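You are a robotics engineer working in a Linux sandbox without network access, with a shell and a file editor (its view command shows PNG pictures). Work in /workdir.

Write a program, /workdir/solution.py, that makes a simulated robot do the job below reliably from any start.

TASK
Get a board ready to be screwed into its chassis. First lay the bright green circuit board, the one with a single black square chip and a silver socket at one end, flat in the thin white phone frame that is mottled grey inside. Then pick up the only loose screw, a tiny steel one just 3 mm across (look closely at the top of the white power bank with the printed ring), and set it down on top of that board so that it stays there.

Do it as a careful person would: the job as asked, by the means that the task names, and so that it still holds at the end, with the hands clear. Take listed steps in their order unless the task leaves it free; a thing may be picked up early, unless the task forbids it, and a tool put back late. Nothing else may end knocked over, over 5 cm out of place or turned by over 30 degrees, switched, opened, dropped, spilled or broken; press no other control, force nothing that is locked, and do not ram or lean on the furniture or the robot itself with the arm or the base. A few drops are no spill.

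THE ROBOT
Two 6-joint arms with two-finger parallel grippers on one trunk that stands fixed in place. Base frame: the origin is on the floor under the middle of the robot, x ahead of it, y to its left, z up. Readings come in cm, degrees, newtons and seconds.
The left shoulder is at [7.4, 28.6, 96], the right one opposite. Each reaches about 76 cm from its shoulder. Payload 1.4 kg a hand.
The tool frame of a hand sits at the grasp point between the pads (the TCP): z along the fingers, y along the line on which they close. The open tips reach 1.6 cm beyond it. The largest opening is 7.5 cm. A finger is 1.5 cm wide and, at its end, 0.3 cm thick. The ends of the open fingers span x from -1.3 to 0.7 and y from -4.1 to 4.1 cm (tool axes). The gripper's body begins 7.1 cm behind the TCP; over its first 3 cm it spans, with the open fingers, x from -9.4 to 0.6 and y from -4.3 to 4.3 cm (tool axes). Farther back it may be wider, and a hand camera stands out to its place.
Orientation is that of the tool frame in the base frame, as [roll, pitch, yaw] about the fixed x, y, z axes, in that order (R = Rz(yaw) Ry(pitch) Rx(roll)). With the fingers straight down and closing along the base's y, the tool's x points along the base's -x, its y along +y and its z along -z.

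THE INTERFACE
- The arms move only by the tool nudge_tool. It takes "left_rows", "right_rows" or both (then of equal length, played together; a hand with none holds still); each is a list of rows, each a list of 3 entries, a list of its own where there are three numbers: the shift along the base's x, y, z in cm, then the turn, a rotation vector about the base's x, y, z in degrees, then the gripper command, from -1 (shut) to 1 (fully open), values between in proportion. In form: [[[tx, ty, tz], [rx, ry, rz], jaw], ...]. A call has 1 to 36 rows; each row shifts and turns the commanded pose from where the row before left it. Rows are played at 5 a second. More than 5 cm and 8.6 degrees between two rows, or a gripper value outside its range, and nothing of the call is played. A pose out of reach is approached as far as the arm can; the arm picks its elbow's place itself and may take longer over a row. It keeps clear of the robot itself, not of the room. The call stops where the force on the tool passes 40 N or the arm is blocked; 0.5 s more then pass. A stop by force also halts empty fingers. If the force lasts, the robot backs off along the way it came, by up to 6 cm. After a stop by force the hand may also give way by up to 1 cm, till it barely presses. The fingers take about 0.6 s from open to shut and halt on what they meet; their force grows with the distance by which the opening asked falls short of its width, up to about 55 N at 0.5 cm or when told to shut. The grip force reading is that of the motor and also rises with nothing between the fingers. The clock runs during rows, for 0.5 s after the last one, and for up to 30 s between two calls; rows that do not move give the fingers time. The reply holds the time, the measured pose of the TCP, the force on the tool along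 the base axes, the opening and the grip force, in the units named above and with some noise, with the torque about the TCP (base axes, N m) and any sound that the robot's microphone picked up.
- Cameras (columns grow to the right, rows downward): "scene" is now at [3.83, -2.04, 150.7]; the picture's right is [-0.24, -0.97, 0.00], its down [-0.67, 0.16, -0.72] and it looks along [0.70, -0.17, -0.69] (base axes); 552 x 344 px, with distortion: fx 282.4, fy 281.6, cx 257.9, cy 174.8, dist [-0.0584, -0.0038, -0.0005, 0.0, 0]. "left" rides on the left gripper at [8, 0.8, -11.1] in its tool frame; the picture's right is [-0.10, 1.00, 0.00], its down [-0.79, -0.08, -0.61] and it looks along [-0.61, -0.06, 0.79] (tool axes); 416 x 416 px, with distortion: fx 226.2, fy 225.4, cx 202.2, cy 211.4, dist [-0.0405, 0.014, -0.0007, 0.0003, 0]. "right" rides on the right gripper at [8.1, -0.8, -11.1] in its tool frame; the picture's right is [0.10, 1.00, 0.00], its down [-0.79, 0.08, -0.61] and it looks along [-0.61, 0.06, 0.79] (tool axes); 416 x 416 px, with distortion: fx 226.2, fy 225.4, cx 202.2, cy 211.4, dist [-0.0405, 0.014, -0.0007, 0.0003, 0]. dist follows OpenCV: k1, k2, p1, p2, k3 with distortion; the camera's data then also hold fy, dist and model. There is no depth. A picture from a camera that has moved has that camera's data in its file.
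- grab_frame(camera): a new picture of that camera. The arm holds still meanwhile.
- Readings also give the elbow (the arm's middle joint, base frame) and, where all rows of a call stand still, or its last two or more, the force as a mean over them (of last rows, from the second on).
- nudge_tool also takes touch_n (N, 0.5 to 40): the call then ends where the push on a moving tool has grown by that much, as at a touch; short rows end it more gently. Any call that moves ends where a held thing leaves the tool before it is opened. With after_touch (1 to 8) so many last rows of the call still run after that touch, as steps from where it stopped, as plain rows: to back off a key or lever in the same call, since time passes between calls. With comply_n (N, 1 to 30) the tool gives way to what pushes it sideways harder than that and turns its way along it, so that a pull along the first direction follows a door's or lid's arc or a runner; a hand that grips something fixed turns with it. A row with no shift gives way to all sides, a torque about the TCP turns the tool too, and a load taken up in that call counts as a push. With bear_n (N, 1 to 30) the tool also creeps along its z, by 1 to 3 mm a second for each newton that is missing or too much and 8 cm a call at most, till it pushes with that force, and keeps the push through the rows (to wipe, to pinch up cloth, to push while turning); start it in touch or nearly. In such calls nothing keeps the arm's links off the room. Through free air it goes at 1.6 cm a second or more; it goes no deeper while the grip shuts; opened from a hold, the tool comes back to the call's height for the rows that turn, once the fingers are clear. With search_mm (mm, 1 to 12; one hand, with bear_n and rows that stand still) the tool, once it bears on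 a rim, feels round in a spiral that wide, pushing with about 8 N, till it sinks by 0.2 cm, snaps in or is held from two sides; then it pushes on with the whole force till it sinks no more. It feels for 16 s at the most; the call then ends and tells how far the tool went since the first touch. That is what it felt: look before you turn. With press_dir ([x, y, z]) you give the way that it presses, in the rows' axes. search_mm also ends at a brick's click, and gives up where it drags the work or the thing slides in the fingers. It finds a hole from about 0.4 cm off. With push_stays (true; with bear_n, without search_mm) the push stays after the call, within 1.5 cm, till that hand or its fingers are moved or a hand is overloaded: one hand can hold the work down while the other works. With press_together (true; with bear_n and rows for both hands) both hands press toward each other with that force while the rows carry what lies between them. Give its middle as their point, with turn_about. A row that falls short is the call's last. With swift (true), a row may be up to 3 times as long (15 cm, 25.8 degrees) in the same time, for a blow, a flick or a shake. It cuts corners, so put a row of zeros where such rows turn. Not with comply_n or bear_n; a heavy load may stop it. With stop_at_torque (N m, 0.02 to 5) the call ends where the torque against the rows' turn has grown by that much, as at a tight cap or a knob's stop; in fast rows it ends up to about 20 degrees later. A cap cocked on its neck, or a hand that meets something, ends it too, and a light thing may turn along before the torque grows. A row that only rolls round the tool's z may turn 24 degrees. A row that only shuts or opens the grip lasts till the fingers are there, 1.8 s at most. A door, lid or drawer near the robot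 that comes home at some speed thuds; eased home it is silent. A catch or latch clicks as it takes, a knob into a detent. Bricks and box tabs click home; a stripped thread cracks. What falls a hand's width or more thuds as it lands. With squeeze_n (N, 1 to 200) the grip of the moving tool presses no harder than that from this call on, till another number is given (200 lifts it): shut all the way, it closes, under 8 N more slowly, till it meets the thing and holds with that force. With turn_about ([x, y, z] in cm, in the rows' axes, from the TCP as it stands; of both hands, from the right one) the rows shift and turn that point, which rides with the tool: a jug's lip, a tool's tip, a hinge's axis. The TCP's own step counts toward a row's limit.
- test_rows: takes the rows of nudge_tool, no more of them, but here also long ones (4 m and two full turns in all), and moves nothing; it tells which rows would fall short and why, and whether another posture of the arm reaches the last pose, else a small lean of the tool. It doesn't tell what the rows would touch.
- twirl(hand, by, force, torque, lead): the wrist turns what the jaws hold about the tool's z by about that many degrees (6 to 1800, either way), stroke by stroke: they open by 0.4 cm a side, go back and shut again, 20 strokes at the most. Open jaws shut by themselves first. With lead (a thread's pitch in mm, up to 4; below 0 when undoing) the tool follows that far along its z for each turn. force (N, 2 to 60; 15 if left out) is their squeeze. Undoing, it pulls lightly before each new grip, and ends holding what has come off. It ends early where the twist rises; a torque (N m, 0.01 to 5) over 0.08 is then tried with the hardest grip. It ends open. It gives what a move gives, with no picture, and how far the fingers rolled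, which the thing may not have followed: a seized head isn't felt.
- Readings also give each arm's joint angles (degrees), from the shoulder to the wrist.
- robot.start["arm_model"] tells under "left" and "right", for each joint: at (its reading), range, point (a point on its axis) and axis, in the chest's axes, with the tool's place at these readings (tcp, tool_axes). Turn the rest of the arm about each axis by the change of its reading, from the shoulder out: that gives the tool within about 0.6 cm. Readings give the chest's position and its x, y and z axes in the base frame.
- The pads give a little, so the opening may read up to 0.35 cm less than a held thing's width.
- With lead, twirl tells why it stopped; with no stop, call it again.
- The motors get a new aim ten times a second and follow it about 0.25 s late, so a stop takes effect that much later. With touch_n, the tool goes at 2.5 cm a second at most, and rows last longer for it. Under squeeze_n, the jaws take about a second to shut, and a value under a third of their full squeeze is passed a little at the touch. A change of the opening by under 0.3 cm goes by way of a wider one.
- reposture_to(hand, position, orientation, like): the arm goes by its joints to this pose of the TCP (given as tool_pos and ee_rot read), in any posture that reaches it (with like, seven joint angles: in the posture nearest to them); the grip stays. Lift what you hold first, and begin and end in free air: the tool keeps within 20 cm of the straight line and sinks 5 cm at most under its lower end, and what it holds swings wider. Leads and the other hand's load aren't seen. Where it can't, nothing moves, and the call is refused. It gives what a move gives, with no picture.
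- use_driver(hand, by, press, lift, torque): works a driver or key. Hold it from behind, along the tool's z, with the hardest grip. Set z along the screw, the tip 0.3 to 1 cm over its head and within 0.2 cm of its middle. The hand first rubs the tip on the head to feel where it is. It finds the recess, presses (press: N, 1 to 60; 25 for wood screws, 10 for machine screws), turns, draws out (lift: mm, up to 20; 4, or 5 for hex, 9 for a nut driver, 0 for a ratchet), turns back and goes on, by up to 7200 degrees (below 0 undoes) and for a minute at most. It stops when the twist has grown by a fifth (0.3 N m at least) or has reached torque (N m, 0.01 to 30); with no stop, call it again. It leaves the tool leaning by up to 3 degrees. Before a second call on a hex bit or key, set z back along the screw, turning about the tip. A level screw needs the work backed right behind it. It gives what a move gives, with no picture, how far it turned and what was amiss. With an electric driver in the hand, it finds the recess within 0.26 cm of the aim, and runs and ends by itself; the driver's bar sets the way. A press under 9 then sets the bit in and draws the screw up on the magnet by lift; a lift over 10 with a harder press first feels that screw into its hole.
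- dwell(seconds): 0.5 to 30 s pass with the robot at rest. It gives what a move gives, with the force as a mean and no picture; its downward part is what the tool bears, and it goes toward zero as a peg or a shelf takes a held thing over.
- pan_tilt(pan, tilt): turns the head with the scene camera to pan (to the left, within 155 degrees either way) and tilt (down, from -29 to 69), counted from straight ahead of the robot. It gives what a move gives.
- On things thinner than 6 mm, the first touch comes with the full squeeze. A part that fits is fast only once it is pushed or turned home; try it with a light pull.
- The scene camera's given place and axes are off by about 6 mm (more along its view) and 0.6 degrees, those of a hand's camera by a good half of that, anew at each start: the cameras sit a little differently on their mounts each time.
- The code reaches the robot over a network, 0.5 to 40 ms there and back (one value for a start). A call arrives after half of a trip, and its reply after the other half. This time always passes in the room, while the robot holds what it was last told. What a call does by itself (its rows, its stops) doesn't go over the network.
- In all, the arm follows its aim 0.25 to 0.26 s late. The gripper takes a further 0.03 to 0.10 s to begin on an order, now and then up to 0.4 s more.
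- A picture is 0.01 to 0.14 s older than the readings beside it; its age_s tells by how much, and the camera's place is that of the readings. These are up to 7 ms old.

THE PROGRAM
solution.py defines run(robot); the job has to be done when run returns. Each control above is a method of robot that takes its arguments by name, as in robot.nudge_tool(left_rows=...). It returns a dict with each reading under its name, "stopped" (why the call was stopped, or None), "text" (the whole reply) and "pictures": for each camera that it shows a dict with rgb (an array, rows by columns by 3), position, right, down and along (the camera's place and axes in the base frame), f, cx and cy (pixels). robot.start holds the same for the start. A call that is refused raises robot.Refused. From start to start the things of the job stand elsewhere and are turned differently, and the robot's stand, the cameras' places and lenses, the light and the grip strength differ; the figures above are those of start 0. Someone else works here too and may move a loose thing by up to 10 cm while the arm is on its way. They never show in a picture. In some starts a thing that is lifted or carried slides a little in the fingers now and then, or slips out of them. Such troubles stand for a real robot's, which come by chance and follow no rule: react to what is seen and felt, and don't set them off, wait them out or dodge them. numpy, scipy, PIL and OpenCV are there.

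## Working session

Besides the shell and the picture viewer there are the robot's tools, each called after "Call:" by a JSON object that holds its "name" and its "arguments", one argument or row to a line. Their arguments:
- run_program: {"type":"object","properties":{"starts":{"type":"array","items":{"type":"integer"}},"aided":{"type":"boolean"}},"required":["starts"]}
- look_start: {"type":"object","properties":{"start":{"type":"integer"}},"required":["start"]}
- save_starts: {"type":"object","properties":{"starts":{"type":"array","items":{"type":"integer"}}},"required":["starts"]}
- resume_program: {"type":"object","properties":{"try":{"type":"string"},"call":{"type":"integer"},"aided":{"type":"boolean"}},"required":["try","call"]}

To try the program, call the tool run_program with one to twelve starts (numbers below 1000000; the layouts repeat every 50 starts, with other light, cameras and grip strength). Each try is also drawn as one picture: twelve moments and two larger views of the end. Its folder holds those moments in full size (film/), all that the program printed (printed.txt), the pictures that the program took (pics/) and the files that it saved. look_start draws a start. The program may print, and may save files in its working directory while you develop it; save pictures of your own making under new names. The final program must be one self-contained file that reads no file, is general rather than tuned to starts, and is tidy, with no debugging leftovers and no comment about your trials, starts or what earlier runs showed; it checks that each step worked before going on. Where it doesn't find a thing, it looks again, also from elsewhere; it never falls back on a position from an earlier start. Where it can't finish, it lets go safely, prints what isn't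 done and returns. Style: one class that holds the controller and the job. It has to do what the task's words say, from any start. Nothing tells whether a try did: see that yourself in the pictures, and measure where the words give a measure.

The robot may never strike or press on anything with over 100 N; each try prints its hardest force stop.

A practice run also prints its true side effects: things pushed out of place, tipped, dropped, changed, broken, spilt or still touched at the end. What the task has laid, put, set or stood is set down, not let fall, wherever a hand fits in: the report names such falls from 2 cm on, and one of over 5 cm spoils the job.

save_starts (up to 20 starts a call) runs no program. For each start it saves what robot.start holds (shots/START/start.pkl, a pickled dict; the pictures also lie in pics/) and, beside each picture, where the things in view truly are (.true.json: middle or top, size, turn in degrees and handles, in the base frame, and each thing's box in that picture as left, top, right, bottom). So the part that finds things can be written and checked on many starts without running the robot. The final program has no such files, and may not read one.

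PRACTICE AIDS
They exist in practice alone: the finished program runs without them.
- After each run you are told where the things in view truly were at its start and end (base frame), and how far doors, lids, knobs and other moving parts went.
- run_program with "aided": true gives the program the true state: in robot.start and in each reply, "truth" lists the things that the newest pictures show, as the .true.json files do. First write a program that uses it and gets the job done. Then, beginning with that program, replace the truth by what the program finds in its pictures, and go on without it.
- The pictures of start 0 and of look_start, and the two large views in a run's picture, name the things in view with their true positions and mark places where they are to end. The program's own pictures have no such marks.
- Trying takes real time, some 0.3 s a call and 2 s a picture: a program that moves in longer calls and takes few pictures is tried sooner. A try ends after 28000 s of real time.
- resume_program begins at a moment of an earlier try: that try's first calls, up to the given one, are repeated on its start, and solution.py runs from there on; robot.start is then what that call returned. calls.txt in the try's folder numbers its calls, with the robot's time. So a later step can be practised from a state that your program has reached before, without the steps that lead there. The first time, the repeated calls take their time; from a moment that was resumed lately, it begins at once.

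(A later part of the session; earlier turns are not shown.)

```bash
cd /workdir && ls && cat build.sh && wc -l src/*.py && cat src/a_head.py src/b_kin.py
```

```text
__pycache__
build.sh
pics
runs
shots
solution.py
src
src_old1
src_old2
start0
tools
view
#!/bin/bash
cd /workdir; cat src/[a-g]_*.py "$@" > solution.py; python3 -m py_compile solution.py
  125 src/a_head.py
  242 src/b_kin.py
  194 src/c_vis.py
   99 src/d_find.py
   74 src/dev.py
  139 src/e_board.py
  231 src/f_screw.py
   46 src/g_job.py
 1150 total
"""Lay the green board in the phone frame, then set the loose screw down on the board.

Lengths are in cm and angles in degrees. A pose is a 4 x 4 matrix in the base frame, and the
pose of a hand is taken midway between the ends of its fingers. The arms' readings are off by
some degrees, so every close look at a thing that lies flat also tells how the hand truly stands.
"""
import itertools
from contextlib import suppress
from types import SimpleNamespace

import cv2
import numpy as np
from scipy.ndimage import map_coordinates, median_filter
from scipy.optimize import least_squares
from scipy.spatial.transform import Rotation

HANDS = ("left", "right")
JOINTS = [0, 1, 3, 4, 5, 6]
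BENCH_HEIGHT = 76.0
TIP_BEYOND_TCP = 1.6
WIDEST_OPENING = 7.5
TIP_CORNERS = np.array([[0.6, 0, 0], [-0.46, 0, 0]])
POISE_HEIGHT = 1.2
CARRY_HEIGHT = 79.6
STEEPEST_LEAN = 47
CELL = 0.05

BOARD = SimpleNamespace(name="board", length=9.0, width=6.0, height=0.16, corner=0.4)
SOCKET = SimpleNamespace(foot=(3.8, 0, 0.16), length=1.35, width=1.0)
CHIP = (-2.6, 0, 0.25)
FRAME = SimpleNamespace(name="frame", length=14.9, width=7.3, height=0.6, corner=1.4)
BANK = SimpleNamespace(name="power bank", length=19.0, width=8.0, height=1.8, corner=1.4)
BUTTON_CORNERS = np.array([[-8.1, -2.5, 1.8], [8.1, 2.5, 1.8]])
SCREW = SimpleNamespace(name="screw", width=0.3, height=0.3, squeeze=8, opening=3.0)
# Spots on the board for the screw, each with a cost; the plain field before the socket is best.
SCREW_SPOTS = {(2, 0): 0, (2.1, 1.2): 1, (2.1, -1.2): 1, (0, 0): 2, (-0.3, 1.4): 3, (-0.3, -1.4): 3, (-2.6, 0): 5}

# Outline of a finger as its own hand's camera sees it; y counts from the finger's pad.
FINGER = np.array([
    [-3.41, 0.0, -4.19], [-2.24, 0.0, -2.30], [-1.13, 0.0, -0.80], [-0.46, 0.0, -0.15],
    [0.64, 0.0, -0.16], [0.5, 0.35, 0.0], [0.5, 0.53, -1.02], [0.5, 0.82, -2.64],
    [0.5, 1.64, -4.62], [0.5, 2.36, -6.35]])


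def pose(position=(0, 0, 0), turn=(0, 0, 0)):
    """The pose with this position and rotation vector."""
    matrix = np.eye(4)
    matrix[:3, :3] = cv2.Rodrigues(np.radians(np.asarray(turn, float)))[0]
    matrix[:3, 3] = position
    return matrix


def turn_of(matrix):
    return Rotation.from_matrix(matrix[:3, :3]).as_rotvec(degrees=True)


def yaw_of(matrix):
    return np.degrees(np.arctan2(matrix[1, 0], matrix[0, 0]))


def wrap(angle, period=360):
    return (angle + period / 2) % period - period / 2


def inverse(matrix):
    return np.linalg.inv(matrix)


def apply(matrix, points):
    return np.asarray(points, float) @ matrix[:3, :3].T + matrix[:3, 3]


def about(point, turn):
    """The motion that turns everything about this point."""
    return pose(point, turn) @ pose(-np.asarray(point, float))


def raised(matrix, height):
    return pose((0, 0, height)) @ matrix


def hand_pose(point, yaw=0.0, lean=0.0):
    """Fingers down on the point with the camera facing along yaw; lean swings the wrist back."""
    return pose(point, (0, 0, yaw)) @ pose(turn=(0, 180 - lean, 0))


def resting_pose(point, yaw, lean):
    """Like hand_pose, but resting at the point's height, with the part of the pads that comes lowest around it."""
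    hand = hand_pose(point, yaw, lean) @ pose((-min(0.15 + lean / 75, 0.55), 0, 0))
    return raised(hand, point[2] - apply(hand, TIP_CORNERS)[:, 2].min())


def distance_outside(thing, place, points):
    """How far points lie outside a thing's outline, seen from above; negative inside it."""
    beyond = np.abs(apply(inverse(place), points)[..., :2]) - [thing.length / 2, thing.width / 2] + thing.corner
    return np.linalg.norm(beyond.clip(0), axis=-1) + beyond.max(-1).clip(max=0) - thing.corner


def blur(image, sigma):
    return cv2.GaussianBlur(image.astype(np.float32), (0, 0), sigma / CELL)


def grow(image, radius):
    disc = cv2.getStructuringElement(cv2.MORPH_ELLIPSE, (2 * round(radius / CELL) + 1,) * 2)
    return cv2.dilate(image.astype(np.float32), disc).astype(image.dtype)


def other_hand(hand):
    return HANDS[1 - HANDS.index(hand)]


def require(condition, trouble):
    if not condition:
        raise RuntimeError(trouble)


class Job:
    def __init__(self, robot):
        self.robot = robot
        self.state = robot.start
        self.arms = {hand: self.describe_arm(hand) for hand in HANDS}
        self.places = {}
        self.frame_view = self.bare_view = None
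        self.screw, self.support, self.misses = None, None, []

    # ------------------------------------------------------------------ kinematics

    def describe_arm(self, hand):
        start = self.robot.start
        model = start["arm_model"][hand]
        chest = np.array(start["chest position"])
        axes = np.array(model["axis"])[JOINTS]
        tool = pose(chest + model["tcp"], turn_of(np.array(model["tool_axes"]).T))
        return SimpleNamespace(
            at=np.array(model["at"])[JOINTS], range=np.array(model["range"])[JOINTS],
            points=np.array(model["point"])[JOINTS] + chest,
            axes=axes / np.linalg.norm(axes, axis=1, keepdims=True),
            tip=tool @ pose((0, 0, TIP_BEYOND_TCP)), aim=self.reading(hand), jaw=1.0,
            mount=inverse(self.reading(hand)) @ self.camera_pose(start["pictures"][hand]),
            mount_shift=np.zeros(3), errors=[], load=None, taken_at=None, shut_reading=0.0)

    def reading(self, hand):
        turn = Rotation.from_euler("xyz", self.state[hand + "_ee_rot"], degrees=True)
        tool = pose(self.state[hand + "_tool_pos"], turn.as_rotvec(degrees=True))
        return tool @ pose((0, 0, TIP_BEYOND_TCP))

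    def error_near(self, hand, point):
        """The tilt and the height that the hand's readings lack there, going by the looks taken nearest."""
        samples = [(1e-9, np.zeros(4))] + [(1 / (np.linalg.norm(place - point) ** 4 + 50), error)
                                           for place, error in self.arms[hand].errors]
        return sum(weight * error for weight, error in samples) / sum(weight for weight, _ in samples)

    def as_true(self, hand, read):
        error = self.error_near(hand, read[:3, 3])
        return raised(about(read[:3, 3], error[:3]) @ read, error[3])

    def as_read(self, hand, true):
        error = self.error_near(hand, true[:3, 3])
        return raised(about(true[:3, 3], -error[:3]) @ true, -error[3])

    def where(self, hand):
        return self.as_true(hand, self.reading(hand))

    def forward(self, hand, angles):
        """The hand's pose at these joint angles, and its Jacobian."""
        arm = self.arms[hand]
        chain, axes, points = np.eye(4), [], []
        for axis, point, change in zip(arm.axes, arm.points, angles - arm.at):
            axes.append(chain[:3, :3] @ axis)
            points.append(apply(chain, point))
            chain = chain @ about(point, axis * change)
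        tip = chain @ arm.tip
        return tip, np.vstack([np.cross(axes, tip[:3, 3] - np.array(points)).T, np.array(axes).T])

    def solve(self, hand, target, margin=1.0):
        """Joint angles for a pose that keep a margin from the stops and from a straight elbow."""
        arm = self.arms[hand]
        low, high = arm.range[:, 0] + margin, arm.range[:, 1] - margin
        low[2] = 18 + 3 * margin
        offset = target[:2, 3] - arm.points[0, :2]
        bearing = np.degrees(np.arctan2(offset[1], offset[0]))
        roll = wrap(np.degrees(np.arctan2(-target[0, 1], target[1, 1])) - bearing)
        angles = np.array([bearing * arm.axes[0, 2], 45, 75, 50, 90, -roll * arm.axes[0, 2]])
        weight = np.array([1, 1, 1, 20, 20, 20.0])
        previous = np.inf
        for step in range(40):
            angles = np.clip(angles, low, high)
            tip, jacobian = self.forward(hand, angles)
            error = weight * np.r_[target[:3, 3] - tip[:3, 3], np.radians(turn_of(target @ inverse(tip)))]
            size = np.linalg.norm(error)
            if size < 0.01:
                return angles
            if step > 5 and size > 0.95 * previous:
                break
            previous, jacobian = size, jacobian * weight[:, None]
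            change = np.degrees(np.linalg.solve(jacobian.T @ jacobian + 0.3 * np.eye(6), jacobian.T @ error))
            angles = angles + change * min(1, 30 / np.abs(change).max())
        return None

    def reaches(self, hand, target, margin=4.0):
        return self.solve(hand, self.as_read(hand, target), margin) is not None

    def bearing(self, hand, point):
        offset = point - self.arms[hand].points[0]
        return np.degrees(np.arctan2(offset[1], offset[0]))

    def nearer_hand(self, point):
        return min(HANDS, key=lambda hand: np.linalg.norm(point - self.arms[hand].points[0]))

    def swung(self, hand, start, height):
        """The pose after a turn of the shoulder alone that lifts the hand by this height."""
        angles = self.solve(hand, start, 0)
        twist = self.forward(hand, self.joint_angles(hand) if angles is None else angles)[1][:, 1]
        twist = twist * height / twist[2]
        return pose(twist[:3]) @ about(start[:3, 3], np.degrees(twist[3:])) @ start

    def above(self, hand, target, height):
        """A pose this far over the target; close to it, one that keeps the elbow as it will be down there."""
        if height > 3 and self.reaches(hand, raised(target, height)):
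            return raised(target, height)
        return self.as_true(hand, self.swung(hand, self.as_read(hand, target), height))

    # ------------------------------------------------------------------ motion

    def play(self, hand, path, speed=15.0, rest=1, **options):
        """Lead the hand's aim through these poses (as read), at most at this speed in cm/s."""
        arm = self.arms[hand]
        rows = []
        for target in path:
            shift = (target - arm.aim) @ [0, 0, -TIP_BEYOND_TCP, 1]
            turn = turn_of(target @ inverse(arm.aim))
            count = int(np.ceil(max(5 * np.linalg.norm(shift) / speed, np.linalg.norm(turn) / 8, 1e-6)))
            rows += [[(shift[:3] / count).tolist(), (turn / count).tolist(), arm.jaw]] * count
            arm.aim = target
        rows += [[[0, 0, 0], [0, 0, 0], arm.jaw]] * rest
        for first in range(0, len(rows), 36):
            self.state = self.robot.nudge_tool(**{hand + "_rows": rows[first:first + 36]}, **options)
            if self.state["stopped"]:
                break
        if self.state["stopped"] or "now the measured" in self.state["text"]:
            arm.aim = self.reading(hand)
        if "left the tool" in self.state["text"]:
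            arm.load = None
        require(not self.state["stopped"], f"the {hand} hand stopped: {self.state['stopped']}")

    def set_jaw(self, hand, opening, **options):
        self.arms[hand].jaw = 2 * opening / WIDEST_OPENING - 1
        self.play(hand, [], rest=3, **options)

    def joint_angles(self, hand):
        return np.array(self.state[hand + "_joint angles"])[JOINTS]

    def travel(self, hand, target):
        """Go to a pose in free air by way of the joints, not under the straight line, nor over it with a load."""
        arm = self.arms[hand]
        goal = self.as_read(hand, target)
        end = self.solve(hand, goal)
        require(end is not None, f"the {hand} hand can't reach its goal")
        begin, height = self.joint_angles(hand), arm.aim[2, 3]
        count = int(np.abs(end - begin).max() / 5) + 1
        path = []
        for share in np.arange(1, count) / count:
            waypoint = self.forward(hand, begin + share * (end - begin))[0]
            lack = height + share * (goal[2, 3] - height) - waypoint[2, 3]
            path.append(raised(waypoint, lack if arm.load else max(0, lack)))
        self.play(hand, path + [goal], speed=9 if arm.load else 18, rest=3)
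        require(np.linalg.norm((goal - self.reading(hand))[:3, 3]) < 3.5, f"the {hand} hand fell short of its goal")

    def approach(self, hand, target, heights, sight):
        """Come down over a target by stages; at each, sight() tells anew where it is, till it stays put."""
        heights = list(heights)
        for _ in range(len(heights) + 5):
            expected = self.as_read(hand, target)
            self.travel(hand, self.above(hand, target, heights[0]))
            target = sight()
            if np.linalg.norm((self.as_read(hand, target) - expected)[:3, 3]) < 0.3 * heights[0]:
                heights.pop(0)
            if not heights:
                return target
        require(False, f"the {hand} hand's target doesn't stay put")

    def land(self, hand, target, tolerance, depth, sight=None):
        """Bring the hand down on a surface, again till it rests within tolerance along and across its fingers."""
        drift = np.zeros(3)
        for _ in range(5):
            aim = pose(-drift) @ self.as_read(hand, target)
            self.poise(hand, aim, min(tolerance) / 2)
            self.touch_down(hand, aim[2, 3] - depth)
            drift += 0.7 * ((self.reading(hand) - aim)[:3, 3] * [1, 1, 0] - drift)
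            target = sight() if sight else target
            miss = (self.where(hand) - target)[:2, 3]
            across = target[:2, 1] / np.linalg.norm(target[:2, 1])
            if abs(miss @ [across[1], -across[0]]) < tolerance[0] and abs(miss @ across) < tolerance[1]:
                return
            self.lift(hand, POISE_HEIGHT)
        require(False, f"the {hand} hand doesn't come down where it should")

    def poise(self, hand, goal, tolerance):
        """Settle a shoulder's turn above the goal; a fading wiggle frees the joints from their friction."""
        aim = self.swung(hand, goal, POISE_HEIGHT)
        for _ in range(4):
            angles = self.solve(hand, aim, 0)
            require(angles is not None, f"the {hand} hand can't reach down there")
            wiggle = [angles + np.array([0.5, 0, -1.1, 0.7, 0.6, 0.7]) * (-1) ** k * (1 - k / 8) for k in range(8)]
            self.play(hand, [aim] * 3 + [self.forward(hand, each)[0] for each in wiggle] + [aim], speed=6)
            here = self.reading(hand)
            landing = self.swung(hand, here, goal[2, 3] - here[2, 3])
            shift, turn = (goal - landing)[:3, 3], turn_of(goal @ inverse(landing))
            if np.linalg.norm(shift) < tolerance and np.linalg.norm(turn) < 5 * tolerance:
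                return
            aim = pose(0.7 * shift) @ about(aim[:3, 3], 0.7 * turn) @ aim

    def touch_down(self, hand, floor):
        """Lower the hand by the shoulder till it reads this height or trails its aim more than friction explains."""
        arm = self.arms[hand]
        step = POISE_HEIGHT
        for _ in range(20):
            self.play(hand, [self.swung(hand, arm.aim, -step)], speed=2.5)
            here = self.reading(hand)
            lever = np.linalg.norm(here[:2, 3] - arm.points[0, :2])
            if here[2, 3] < floor:
                return
            if here[2, 3] - arm.aim[2, 3] > lever * np.radians(1.5):
                self.play(hand, [self.swung(hand, here, -lever * np.radians(0.6))])
                return
            step = np.clip(here[2, 3] - floor, 0.2, 0.35)
        require(False, f"the {hand} hand found no surface under it")

    def lift(self, hand, height):
        self.play(hand, [self.swung(hand, self.reading(hand), height + 0.7)], speed=4)

    def rise(self, hand, height=CARRY_HEIGHT):
        lack = height - self.where(hand)[2, 3]
        if lack > 0.5:
            self.lift(hand, lack)

    def grasp(self, hand, thing):
        """Shut the fingers on the thing between them and lift it."""
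        arm = self.arms[hand]
        self.set_jaw(hand, 0, squeeze_n=thing.squeeze)
        arm.load, arm.taken_at = thing, self.where(hand)
        if not self.holds(hand):
            self.release(hand)
            require(False, f"the fingers missed the {thing.name}")
        self.rise(hand)

    def holds(self, hand):
        arm = self.arms[hand]
        opening = self.state[hand + "_opening"] - arm.shut_reading
        return (arm.load is not None and self.state[hand + "_finger_force"] > 1.5
                and 0.93 * arm.load.width - 0.38 < opening < arm.load.width + 0.4)

    def release(self, hand):
        arm = self.arms[hand]
        self.set_jaw(hand, min(arm.load.width + 1.4, WIDEST_OPENING))
        arm.load = None
        self.lift(hand, 3)

    def park(self, hand):
        require(not self.holds(hand), f"the {hand} hand still holds something")
        target = hand_pose((27, 40 if hand == "left" else -42, 93))
        if np.linalg.norm((target - self.where(hand))[:3, 3]) > 4:
            self.rise(hand, BENCH_HEIGHT + 7)
            self.travel(hand, target)
        if self.arms[hand].jaw < 1:
            self.set_jaw(hand, WIDEST_OPENING)
```

```bash
cd /workdir && cat src/c_vis.py src/d_find.py
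```

```text
    # ------------------------------------------------------------------ pictures

    @staticmethod
    def camera_pose(picture):
        axes = np.array([picture["right"], picture["down"], picture["along"]]).T
        return pose(picture["position"], turn_of(axes))

    @staticmethod
    def project(view, points):
        local = apply(inverse(view.camera), points)
        x, y = (local[..., i] / np.maximum(local[..., 2], 1e-3) for i in (0, 1))
        x, y = np.clip(x, -1.6, 1.6), np.clip(y, -1.6, 1.6)
        lens, r2 = view.lens, x * x + y * y
        k1, k2, p1, p2, k3 = lens["dist"]
        radial = 1 + r2 * (k1 + r2 * (k2 + r2 * k3))
        return np.stack([lens["cx"] + lens["f"] * (x * radial + 2 * p1 * x * y + p2 * (r2 + 2 * x * x)),
                         lens["cy"] + lens["fy"] * (y * radial + p1 * (r2 + 2 * y * y) + 2 * p2 * x * y)], -1)

    @staticmethod
    def sample(image, pixels, mode="constant"):
        return map_coordinates(image, [pixels[..., 1], pixels[..., 0]], order=1, mode=mode)

    def view_of(self, camera, picture):
        """A picture with its camera's true pose and the pixels that the hand itself leaves free."""
        rgb = picture["rgb"].astype(np.float32)
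        view = SimpleNamespace(name=camera, lens=picture, rgb=rgb, camera=self.camera_pose(picture),
                               free=np.ones(rgb.shape[:2], np.float32))
        view.pivot = view.camera[:3, 3]
        smooth = cv2.GaussianBlur(rgb, (0, 0), 0.8)
        view.green = np.clip((smooth[..., 1] - smooth[..., ::2].max(-1)) / (0.12 * smooth[..., 1] + 3), 0, 1)
        view.brown = cv2.dilate((smooth[..., 0] - smooth[..., 2]) / (smooth[..., 0] + 15), np.ones((3, 3)))
        if camera in HANDS:
            arm = self.arms[camera]
            view.hand = self.as_true(camera, view.camera @ inverse(arm.mount))
            view.camera = view.hand @ pose(arm.mount_shift) @ arm.mount
            view.pivot = view.hand[:3, 3]
            for finger in self.finger_outlines(camera):
                self.hide(view, apply(view.hand, finger), 2)
            rack = [[0.6, y, z] for z, ys in ((-6.3, (-7, 0, 7)), (-11, (7, 0, -7))) for y in ys]
            self.hide(view, apply(view.hand, rack), 2)
        return view

    def look(self, camera):
        return self.view_of(camera, self.robot.grab_frame(camera=camera)["pictures"][camera])

    def hide(self, view, polygon, margin):
        pixels = [np.round(self.project(view, polygon)).astype(np.int32)]
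        cv2.fillPoly(view.free, pixels, 0)
        cv2.polylines(view.free, pixels, True, 0, 2 * margin + 1)

    def finger_outlines(self, hand):
        finger = FINGER + [0, self.state[hand + "_opening"] / 2, 0]
        return finger, finger * [1, -1, 1]

    def find_edges(self, view, points, directions, strength, reach):
        """Across each point of an outline, the subpixel place where strength(profile) peaks."""
        pixels = self.project(view, points)
        along = self.project(view, points + 0.01 * directions) - pixels
        normals = along[:, ::-1] * [1, -1] / (np.linalg.norm(along, axis=1, keepdims=True) + 1e-12)
        steps = np.arange(-reach - 1, reach + 1.01, 0.25)
        lines = pixels[:, None] + normals[:, None] * steps[:, None]
        profile = np.stack([self.sample(view.rgb[..., i], lines) for i in range(3)], -1)
        jump = strength(profile[:, :-8], profile[:, 8:], np.stack([lines[:, :-8], lines[:, 8:]]))
        steps = steps[4:-4]
        peak = jump.max(1)
        weight = np.clip(jump - peak[:, None] / 2, 0, None) * (np.abs(steps - steps[jump.argmax(1), None]) < 2.5)
        offsets = (weight * steps).sum(1) / (weight.sum(1) + 1e-9)
        return pixels + normals * offsets[:, None], normals, peak

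    def calibrate_mount(self, hand, picture):
        """Find how the camera sits on the hand from where it sees the open fingers."""
        arm = self.arms[hand]
        points, directions = [], []
        for finger in self.finger_outlines(hand):
            for a, b in zip(finger[:-1], finger[1:]):
                for share in np.arange(0.1, 1, 0.2):
                    points.append(a + share * (b - a))
                    directions.append(b - a)
        points, directions = np.array(points), np.array(directions)
        view = SimpleNamespace(lens=picture, rgb=cv2.GaussianBlur(picture["rgb"].astype(np.float32), (0, 0), 0.7))

        def contrast(inner, outer, _):
            change = inner - outer
            return np.hypot(change.mean(-1), 2.5 * (change[..., 0] - change[..., 2]))

        def misses(shift):
            view.camera = pose(shift) @ arm.mount
            return ((self.project(view, points) - edges) * normals).sum(1)[peak > 14]

        best = np.inf
        for across in ((0, 0, 0), (0.4, 0, 0.3), (-0.4, 0, -0.3), (0, 0.4, 0), (0, -0.4, 0)):
            shift = np.array(across, float)
            for reach in (8, 5, 3, 3):
                view.camera = pose(shift) @ arm.mount
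                edges, normals, peak = self.find_edges(view, points, directions, contrast, reach)
                shift = least_squares(lambda s: np.r_[misses(s), s], shift, loss="cauchy", f_scale=0.5).x
            cost = -np.exp(-misses(shift) ** 2).sum()
            if cost < best:
                best, arm.mount_shift = cost, shift

    @staticmethod
    def rim_of(thing, height=0.0):
        corners = np.array([[1, 1], [-1, 1], [-1, -1], [1, -1]]) * [thing.length / 2, thing.width / 2]
        return np.c_[corners, np.full(4, height)]

    def fit_outline(self, view, thing, guess, slack=(2.0, 0.5), reaches=(8, 4, 2, 2)):
        """Fit a thing's pose to its outline; slack is how far its tilt and height may differ from the guess."""
        corners = self.rim_of(thing)
        points, directions = [], []
        for a, b in zip(corners, np.roll(corners, -1, 0)):
            length = np.linalg.norm(b - a)
            for distance in np.linspace(thing.corner, length - thing.corner, 24):
                points.append(a + (b - a) * distance / length)
                directions.append((b - a) / length)
        points, directions = np.array(points), np.array(directions)
        inside = self.project(view, apply(guess, 0.6 * points + [0, 0, thing.height]))
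        green = np.median(self.sample(view.rgb[..., 1], inside, "nearest"))
        tint = np.percentile(self.sample(view.brown, inside, "nearest"), 35)

        def step_out(outer, inner, lines):
            if thing is BOARD:
                jump = (inner - outer) @ [-1, 1, 0] / (0.07 * green + 3)
            else:
                wood = np.percentile(outer[..., 0], 20, axis=1, keepdims=True)
                jump = (inner - outer) @ [-0.6, 0, 1] / (0.1 * wood + 2)
                jump = jump * (self.sample(view.brown, 1.5 * lines[0] - 0.5 * lines[1]) > tint + 0.09)
                white = inner.min(-1)
                rim = (white - outer.min(-1)) / 10 * (white / white.max(1, keepdims=True).clip(1)) ** 5
                jump = np.where(faces_camera[:, None] & (reach < 9), rim, jump)
            return np.where((self.sample(view.free, lines) > 0.99).all(0), jump, 0)

        def moved(change):
            return pose(change[3:]) @ about(view.pivot, change[:3]) @ guess

        def misses(change):
            return ((self.project(view, apply(moved(change), points)) - edges) * normals).sum(1)

        change = np.zeros(6)
        for reach in reaches:
            eye = apply(inverse(moved(change)), view.camera[:3, 3])
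            faces_camera = np.cross(eye - points, directions)[:, 2] > 0
            points[:, 2] = np.where(faces_camera & (thing is BOARD), 0, thing.height)
            edges, normals, peak = self.find_edges(view, apply(moved(change), points),
                                                   directions @ moved(change)[:3, :3].T, step_out, reach)
            found = peak > 1
            if found.sum() < 12:
                return None
            prior = 0.8 / np.array([slack[0], slack[0], 60, 30, 30, slack[1]])
            fit = least_squares(lambda c: np.r_[misses(c)[found], c * prior], change,
                                loss="soft_l1" if reach > 2 else "cauchy", f_scale=0.5)
            change = fit.x
        pixels = self.project(view, apply(moved(change), points))
        visible = self.sample(cv2.erode(view.free, np.ones((5, 5))), pixels) > 0.99
        if thing is not BOARD:
            visible &= self.sample(view.green, pixels) < 0.9
        good = found & visible & (np.abs(misses(change)) < 1.0)
        return SimpleNamespace(pose=moved(change), support=good.sum() / max(visible.sum(), 1), seen=good.mean(),
                               sides=good.reshape(4, -1).sum(1), edges=edges[good],
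                               strain=np.abs(change[[0, 1, 5]] / [slack[0], slack[0], slack[1]]).max())

    def guess_places(self, view, thing, centre, radius, base, count=4):
        """The likeliest poses of a thing, from a picture redrawn as seen from straight above."""
        cell = 0.35
        steps = np.arange(-radius - thing.length / 2, radius + thing.length / 2, cell)
        x, y = np.meshgrid(centre[0] + steps, centre[1] + steps)
        pixels = self.project(view, np.stack([x, y, np.full_like(x, base + thing.height / 2)], -1))
        known = self.sample(view.free, pixels) > 0.99
        if known.sum() < 100:
            return []
        rgb = np.stack([self.sample(view.rgb[..., i], pixels) for i in range(3)], -1)
        alike = self.sample(view.green, pixels)
        if thing is not BOARD:
            wood = np.percentile(rgb[..., 2][known], 35)
            pale = np.clip((rgb.min(-1) / (wood + 1) - 1.25) / 0.6, 0, 1)
            alike = np.maximum(pale, alike) if thing is FRAME else pale
        evidence = np.where(known, alike - 0.5, 0).astype(np.float32)
        span = np.arange(-int(thing.length * 0.6 / cell) - 3, int(thing.length * 0.6 / cell) + 4) * cell
        u, v = np.meshgrid(span, span)
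        yaws, scores = np.arange(0, 180, 6), []
        for yaw in np.radians(yaws):
            outside = np.maximum(np.abs(u * np.cos(yaw) + v * np.sin(yaw)) - thing.length / 2,
                                 np.abs(v * np.cos(yaw) - u * np.sin(yaw)) - thing.width / 2)
            inner, ring = outside < -0.2, (outside > 0.3) & (outside < 1.5)
            kernel = (inner / inner.sum() - ring / ring.sum()).astype(np.float32)
            scores.append(cv2.filter2D(evidence, -1, kernel, borderType=cv2.BORDER_CONSTANT))
        score, yaw = np.max(scores, 0), yaws[np.argmax(scores, 0)]
        score[np.hypot(x - centre[0], y - centre[1]) > radius] = 0
        guesses = []
        while len(guesses) < count and score.max() > 0.3:
            best = np.unravel_index(score.argmax(), score.shape)
            guesses.append((score[best], pose((x[best], y[best], base), (0, 0, yaw[best]))))
            score[np.hypot(x - x[best], y - y[best]) < 4] = 0
        return guesses

    # ------------------------------------------------------------------ finding things

    def survey(self):
        """With both hands out of the way, note where the head camera sees the three things."""
        for hand in HANDS:
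            self.park(hand)
        self.places.pop(BOARD.name, None)
        for pan, tilt in ((-4, 54), (-25, 60), (18, 60), (-4, 42)):
            self.state = self.robot.pan_tilt(pan=pan, tilt=tilt)
            view = self.look("scene")
            for thing in (BANK, FRAME, BOARD):
                ranked = []
                for score, guess in self.guess_places(view, thing, (52, -4), 42, BENCH_HEIGHT):
                    view.pivot = guess[:3, 3]
                    fit = self.fit_outline(view, thing, guess, (0.3, 0.3), (3, 2, 2))
                    if score > 0.6 and fit and fit.support > 0.78 and fit.strain < 15:
                        ranked.append((score + fit.support - fit.strain / 200, guess[:3, 3], yaw_of(fit.pose)))
                if ranked:
                    _, position, yaw = max(ranked, key=lambda entry: entry[0])
                    self.places[thing.name] = pose(position, (0, 0, yaw))
                    if thing is BOARD:
                        self.places[BOARD.name] = self.socket_ahead(view, self.places[BOARD.name])
                    if thing is BANK:
                        self.hide(view, apply(self.places[BANK.name], self.rim_of(BANK, 1.0)), 0)
            missing = [thing.name for thing in (BANK, FRAME, BOARD) if thing.name not in self.places]
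            if not missing:
                return
        require(False, "not found on the bench: " + ", ".join(missing))

    def best_fit(self, view, thing, guess, slack, radius=13.0):
        """The best fit of a thing's outline at or around a guess, or None."""
        others = self.guess_places(view, thing, guess[:2, 3], radius, guess[2, 3], 2) if radius else []
        rival = FRAME if thing is BANK else BANK
        guesses = [guess] + [other @ pose(turn=(0, 0, 180 * round((yaw_of(guess) - yaw_of(other)) / 180)))
                             for _, other in others
                             if distance_outside(rival, self.places[rival.name], other[:3, 3]) > 0]
        fits = [self.fit_outline(view, thing, each, slack, reaches)
                for each in guesses for reaches in ((5, 3, 2, 2), (24, 14, 8, 5, 3, 2))]

        def credible(fit):
            if np.linalg.norm((fit.pose - guess)[:3, 3]) < 0.7 and fit.strain < 1.5:
                return fit.support > 0.5 and fit.seen > 0.2
            return fit.support > 0.75 and fit.seen > 0.3 and fit.strain < 4 and (fit.sides > 4).sum() >= 3

        fits = [fit for fit in fits if fit and credible(fit)]
        return max(fits, key=lambda fit: fit.seen + fit.support - 0.03 * fit.strain, default=None)

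    def spot(self, view, thing, radius=13.0):
        """Find a flat-lying thing in a hand's picture, and learn from it how the hand truly stands."""
        arm = self.arms[view.name]
        last = self.places[thing.name]
        known = any(np.linalg.norm(place - view.pivot) < 10 for place, _ in arm.errors)
        fit = self.best_fit(view, thing, raised(last, BENCH_HEIGHT - last[2, 3]),
                            (1.5, 0.5) if known else (4.0, 1.2), radius)
        require(fit, f"the {view.name} hand's camera doesn't find the {thing.name}")
        tilt = np.degrees(np.cross(fit.pose[:3, 2], [0, 0, 1]))
        levelling = about(view.pivot, tilt)
        sag = BENCH_HEIGHT - (levelling @ fit.pose)[2, 3]
        levelling = raised(levelling, sag)
        error = self.error_near(view.name, view.pivot) + np.r_[tilt, sag]
        view.camera, view.hand = levelling @ view.camera, levelling @ view.hand
        view.pivot = view.hand[:3, 3]
        arm.errors = [entry for entry in arm.errors if np.linalg.norm(entry[0] - view.pivot) > 9]
        arm.errors.append((view.pivot, error))
        place = levelling @ fit.pose
        self.shift_thing(thing, pose(place[:3, 3], (0, 0, yaw_of(place))))
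        return self.places[thing.name]

    def shift_thing(self, thing, place):
        """Note a thing's new place; what lies on it goes along."""
        last = self.places[thing.name]
        if thing is self.support:
            self.screw = apply(place @ inverse(last), self.screw)
        if thing is FRAME and distance_outside(FRAME, last, self.places[BOARD.name][:3, 3]) < 0:
            self.places[BOARD.name] = place @ inverse(last) @ self.places[BOARD.name]
        self.places[thing.name] = place

    def viewpoint(self, hand, point, yaw=None, least_lean=18):
        """A pose within reach that has the point well in view, a little way ahead of the fingers."""
        bearing = self.bearing(hand, point)
        for facing in (bearing if yaw is None else yaw, bearing):
            for lean in range(least_lean, 52, 4):
                target = hand_pose(point, facing, lean) @ pose((-1.5, 0, -8))
                if self.reaches(hand, target, 7):
                    return target
        require(False, f"the {hand} hand can't get a view there")

    def inspect(self, hand, thing, yaw=None, least_lean=14):
        """Take a good look at a thing from above, moving again if it isn't where it was thought to be."""
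        self.park(other_hand(hand))
        for turn in (0, 0, 25, -25):
            point = np.r_[self.places[thing.name][:2, 3], BENCH_HEIGHT + thing.height]
            facing = (self.bearing(hand, point) if yaw is None else yaw) + turn
            self.travel(hand, self.viewpoint(hand, point, facing, least_lean))
            view = self.look(hand)
            with suppress(RuntimeError):
                if np.linalg.norm(self.spot(view, thing)[:2, 3] - point[:2]) < 2.5:
                    return view
        require(False, f"the {hand} hand's camera doesn't find the {thing.name}")
```

```bash
cd /workdir && cat src/e_board.py src/g_job.py src/dev.py /tmp/t5.py
```

```text
    # ------------------------------------------------------------------ the board

    def socket_ahead(self, view, board):
        """The board's pose, turned so that its x axis points from the black chip to the socket."""
        patch = np.array(CHIP) + list(itertools.product(np.linspace(-0.5, 0.5, 5), np.linspace(-0.5, 0.5, 5), [0]))
        ends = [board, board @ pose(turn=(0, 0, 180))]
        return min(ends, key=lambda end: np.median(self.sample(view.rgb[..., 1], self.project(view, apply(end, patch)))))

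    def board_grips(self):
        """The ways to hold the board, by its long edges or by its socket, with the hand's pose in its axes."""
        def grip(hand, width, cost):
            cost += 0.3 * lean + 0.12 * max(0, lean - 30) ** 2
            return SimpleNamespace(name=BOARD.name, squeeze=15, pose=hand, width=width, cost=cost)

        for lean, yaw in itertools.product(range(6, 43, 6), (0, 180)):
            yield grip(resting_pose(SOCKET.foot, yaw + 90, lean), SOCKET.length, 0)
            yield grip(resting_pose(SOCKET.foot, yaw, lean), SOCKET.width, 12)
            for along in (0, -3):
                hand = pose(turn=(0, 0, yaw)) @ resting_pose((along, 0, 0), 0, lean)
                tips = apply(self.places[BOARD.name] @ hand, [[0, -3.9, 0], [0, 3.9, 0]])
                if all(distance_outside(other, self.places[other.name], tips).min() > 1 for other in (FRAME, BANK)):
                    yield grip(hand, BOARD.width, abs(along))

    def seat(self, flip, along, roll=0, pitch=0):
        """The board's pose in the frame; if tilted, it stands on one edge there, ready to be laid down."""
        flat = self.places[FRAME.name] @ pose((0, 0, FRAME.height), (0, 0, flip)) @ pose((along, 0, 0))
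        edge = (np.sign(pitch) * BOARD.length / 2, -np.sign(roll) * BOARD.width / 2, 0)
        return flat @ about(edge, (roll, pitch, 0))

    def strain(self, hand, target, margin):
        """How awkward a pose is: more so with a stretched elbow, infinitely when out of reach."""
        angles = self.solve(hand, self.as_read(hand, target), margin)
        if angles is None or -target[2, 2] < np.cos(np.radians(STEEPEST_LEAN)):
            return np.inf
        return 0.5 * max(0, 50 - angles[2])

    def easiest_seat(self, hand, grip, margin, worst=np.inf):
        """The cost and the terms of the flattest, most central seat that the hand reaches with this grip."""
        tilts = {(roll, 0) for roll in range(-24, 25, 4)} | {(0, pitch) for pitch in range(-12, 13, 4)}
        options = sorted((abs(roll) + 1.3 * abs(pitch) + 3 * abs(along), flip, along, roll, pitch)
                         for flip in (0, 180) for along in (0, -1.2, 1.2) for roll, pitch in tilts)
        best = None
        for cost, *terms in options:
            if cost < worst:
                cost += self.strain(hand, self.seat(*terms) @ grip, margin)
                if cost < worst:
                    worst, best = cost, terms
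        return worst, best

    def plan_board(self, hands):
        """Choose the hand and the grip that both pick the board up and lay it in the frame."""
        best, plan = 80, None
        for grip, hand in itertools.product(sorted(self.board_grips(), key=lambda grip: grip.cost), hands):
            if grip.cost < best:
                cost = grip.cost + self.strain(hand, self.places[BOARD.name] @ grip.pose, 4)
                rest, terms = self.easiest_seat(hand, grip.pose, 5, best - cost)
                if terms:
                    best, plan = cost + rest, (hand, grip)
        require(plan, "no grip both picks the board up and reaches the frame")
        return plan

    def sight_board(self, view):
        """The loose board's pose; where it touches the frame, it need not lie level."""
        board = self.places[BOARD.name]
        points = list(itertools.product(np.linspace(-4.5, 4.5, 7), np.linspace(-3, 3, 5), [0]))
        if distance_outside(FRAME, self.places[FRAME.name], apply(board, points)).min() > 0.8:
            return self.spot(view, BOARD)
        fit = self.best_fit(view, BOARD, board, (6.0, 0.5))
        require(fit, f"the {view.name} hand's camera doesn't find the board at the frame")
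        self.places[BOARD.name] = fit.pose
        return fit.pose

    def pick_board(self, hand, grip):
        """Close in on the board by sight till the fingers straddle the right spot, and lift it."""
        def sight():
            return self.sight_board(self.look(hand)) @ grip.pose

        self.set_jaw(hand, min(grip.width + 2.2, WIDEST_OPENING))
        target = self.approach(hand, self.places[BOARD.name] @ grip.pose, (7, 3), sight)
        self.land(hand, target, (0.7 if grip.width == BOARD.width else 0.35, 0.6), 0.5, sight)
        self.grasp(hand, grip)

    def held_board(self, hand, grip):
        """The grip, put right for any slide that the camera sees; a droop evens out as the board is set down."""
        view = self.look(hand)
        fit = self.best_fit(view, BOARD, view.hand @ inverse(grip), (6.0, 0.4), 0)
        require(self.holds(hand), "the board is no longer in the hand")
        seen = inverse(fit.pose) @ view.hand if fit else grip
        if seen[2, 3] < grip[2, 3] - 0.15:
            return grip
        return pose((seen - grip)[:3, 3]) @ about(grip[:3, 3], (0, 0, yaw_of(seen @ inverse(grip)))) @ grip

    def seating_pose(self, hand, grip):
        """The hand's pose that seats the board, and the pose in which the board then lies."""
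        terms = self.easiest_seat(hand, grip, 3)[1]
        require(terms, "the frame is out of reach with this grip")
        return self.seat(*terms) @ grip, self.seat(*terms[:2])

    def sight_seat(self, hand, grip):
        """Look at the frame from where the hand will hold the board, which then hides it."""
        def sight():
            self.spot(self.look(hand), FRAME)
            return self.seating_pose(hand, grip)[0]

        self.approach(hand, self.seating_pose(hand, grip)[0], (7, 3), sight)
        self.lift(hand, 4)

    def place_board(self, hand, grip):
        """Carry the board over the frame, see how it sits in the fingers, set it down and let go."""
        self.travel(hand, self.above(hand, self.seating_pose(hand, grip)[0], 2.5))
        target, self.places[BOARD.name] = self.seating_pose(hand, self.held_board(hand, grip))
        self.land(hand, target, (0.3, 0.3), 0.05)
        self.release(hand)

    def board_is_seated(self):
        """Whether the board lies flat on the frame's floor and within its outline."""
        centre = self.places[BOARD.name][:3, 3]
        if distance_outside(FRAME, self.places[FRAME.name], centre) > 0.5:
            return False
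        view = self.inspect(self.bare_view.name if self.bare_view else self.nearer_hand(centre), FRAME)
        board, eye = self.sight_board(view), view.camera[:3, 3]
        ray = board[:3, 3] - eye
        board[:3, 3] = eye + ray * (BENCH_HEIGHT + FRAME.height - eye[2]) / ray[2]
        self.frame_view, view.places = view, dict(self.places)
        overhang = distance_outside(FRAME, self.places[FRAME.name], apply(board, self.rim_of(BOARD))).max()
        return overhang < 0.15 and board[2, 2] > np.cos(np.radians(4))

    def lay_board(self):
        self.survey()
        if not self.board_is_seated():
            hand = self.plan_board(HANDS)[0]
            self.inspect(hand, FRAME)
            grip = self.plan_board([hand])[1]
            self.sight_seat(hand, grip.pose)
            self.pick_board(hand, grip)
            self.place_board(hand, grip.pose)
            require(self.board_is_seated(), "the board doesn't lie flat within the frame")


    # ------------------------------------------------------------------ the job

    def get_ready(self):
        """Learn how each camera sits and what each gripper reads when it is shut on nothing."""
        for hand in HANDS:
            self.calibrate_mount(hand, self.robot.start["pictures"][hand])
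            self.set_jaw(hand, 0, squeeze_n=SCREW.squeeze)
            self.arms[hand].shut_reading = self.state[hand + "_opening"]
            self.set_jaw(hand, WIDEST_OPENING)

    def let_go(self):
        """Put whatever a hand still holds back where it was taken from, and lift the hands off the work."""
        for hand, arm in self.arms.items():
            self.rise(hand)
            if self.holds(hand):
                self.travel(hand, self.above(hand, arm.taken_at, 3))
                self.land(hand, arm.taken_at, (1.5, 1.5), 0.1)
                self.release(hand)
            arm.load = None

    def withdraw(self):
        self.let_go()
        for hand in HANDS:
            self.park(hand)

    def attempt(self, steps, tries):
        """Carry out steps in order, starting afresh whenever a check fails; tells how many are done."""
        for _ in range(tries):
            done = 0
            try:
                self.let_go()
                for step in steps:
                    step()
                    done += 1
                break
            except (RuntimeError, self.robot.Refused) as trouble:
                print(f"Starting afresh: {trouble}.")
        return done

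    def run(self):
        self.attempt([self.get_ready], 3)
        done = self.attempt([self.lay_board, self.set_screw], 20)
        for part in ("the board isn't laid in the frame", "the screw isn't set on the board")[done:]:
            print(f"Not done: {part}.")
        self.attempt([self.withdraw], 3)


import pickle,builtins,copy,traceback,time
_out=open('out.txt','w')
def print(*a): builtins.print(*a,file=_out,flush=True)
np.set_printoptions(precision=2,suppress=True,linewidth=200)
class Dev(Job):
    log=[]; truth={}
    def say(s,h,tag=''):
        L=s.state; a=s.arms[h]; r=s.reading(h); w=s.where(h)
        print('   ',tag,h[0],'true',w[:3,3],'lag',(r-a.aim)[:3,3],np.round(turn_of(r@inverse(a.aim)),1),'F',L.get(h+'_mean force',L[h+'_ft_force']),'op',L[h+'_opening'],L[h+'_finger_force'],L['stopped'] or '',L['clock'])
    def look(s,c):
        r=s.robot.grab_frame(camera=c); s.truth={t['name']:t for t in r.get('truth',[])}
        arms={h:copy.deepcopy(vars(a)) for h,a in s.arms.items()}
        s.log.append(dict(cam=c,pic=r['pictures'][c],state={k:v for k,v in s.state.items() if k not in('pictures','text')},truth=s.truth,arms=arms,places=dict(s.places),screw=s.screw,support=s.support and s.support.name))
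        print('  look#%d'%(len(s.log)-1),c,'t=%.0f'%s.state['clock'],' '.join('%s%s/%s/%s'%(n.split()[-1],t['centre'],t.get('yaw'),t.get('tilt')) for n,t in s.truth.items() if n in('charging board','tiny loose screw')))
        return s.view_of(c,r['pictures'][c])
    def spot(s,view,thing,*a,**k):
        f=super().spot(view,thing,*a,**k); p=s.places[thing.name]
        print('    spot',thing.name,p[:3,3],'%.1f'%yaw_of(p),'err',s.error_near(view.name,view.pivot),'q',s.joint_angles(view.name))
        return f
    def survey(s,*a):
        super().survey(*a); print('survey',{k:(v[:3,3],round(yaw_of(v))) for k,v in s.places.items()})
    def plan_board(s,*a):
        t=time.process_time(); p=super().plan_board(*a); g=p[1].pose; print('plan',p[0],'w',p[1].width,g[:3,3],'face %.0f lean %.0f'%(np.degrees(np.arctan2(-g[0,1],g[1,1])),np.degrees(np.arccos(-g[2,2]))),'%.1fs'%(time.process_time()-t)); return p
    def easiest_seat(s,h,g,m,*a):
        r=super().easiest_seat(h,g,m,*a)
        if not a: print('    seat',r,'grip',g[:3,3],turn_of(g@pose(turn=(0,180,0))))
        return r
    def land(s,h,T,*a,**k):
        a=list(a)
        if len(a)>2:
            sg=a[2]
            def sg2():
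                nonlocal T
                T=sg(); print('    sighted miss',apply(inverse(T),s.where(h)[:3,3])); return T
            a[2]=sg2
        super().land(h,T,*a,**k); w=s.where(h); s.say(h,'landed miss %s %s'%((w-T)[:3,3],np.round(turn_of(w@inverse(T)),1)))
    def touch_down(s,h,floor):
        s.say(h,'poised'); s.trace=[]; 
        try: super().touch_down(h,floor)
        finally: print('    trace z-floor/aim-floor',' '.join('%.2f/%.2f'%(z-floor,a-floor) for z,a in s.trace)); s.trace=None
        s.say(h,'down')
    trace=None
    def board_is_seated(s):
        r=super().board_is_seated(); m=inverse(s.places['frame'])@s.places['board']; print('    seated',r,m[:3,3],yaw_of(m)); return r
    def play(s,h,*a,**k):
        try: super().play(h,*a,**k)
        finally:
            if s.trace is not None: s.trace.append((s.reading(h)[2,3],s.arms[h].aim[2,3]))
            x=[l for l in s.state['text'].splitlines() if not l.startswith(('left_','right_','clock','chest','head','left joints','right joints','truth'))]
            if x: print('    TEXT',str(x)[:300])
    def set_jaw(s,h,o,**k):
        super().set_jaw(h,o,**k); s.say(h,'jaw %.1f'%o)
    def plan_screw(s):
        t=time.process_time(); p=super().plan_screw(); print('PLAN',p[0],p[1].name,p[2:],'%.1fs'%(time.process_time()-t)); return p
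    def find_screw(s):
        super().find_screw(); print('FOUND',s.screw,s.support and s.support.name)
    def peaks(s,tag,r):
        P,S=r; S=S.copy(); o=[]
        for k in range(3):
            i=np.unravel_index(S.argmax(),S.shape); o.append('%.1f@%s'%(S[i],np.round(P[i][:2],1))); S[np.linalg.norm(P-P[i],axis=-1)<.8]=0
        print('    specks',tag,*o); return r
    def specks_on_bank(s,*a): return s.peaks('bank',super().specks_on_bank(*a))
    def specks_on_bench(s,*a): return s.peaks('wood',super().specks_on_bench(*a))
    def specks_in_frame(s,t): return s.peaks(t.name,super().specks_in_frame(t))
    def pick_screw(s,h,l):
        r=super().pick_screw(h,l); s.say(h,'PICKED lean %d'%r); return r
    def dump(s): pickle.dump(s.log,open('log.pkl','wb'))
def guarded(robot,body,cls=None):
    j=(cls or Dev)(robot)
    try: body(j)
    except Exception: print(traceback.format_exc())
    finally: j.dump()
def run(robot): guarded(robot,lambda j:j.run())
```

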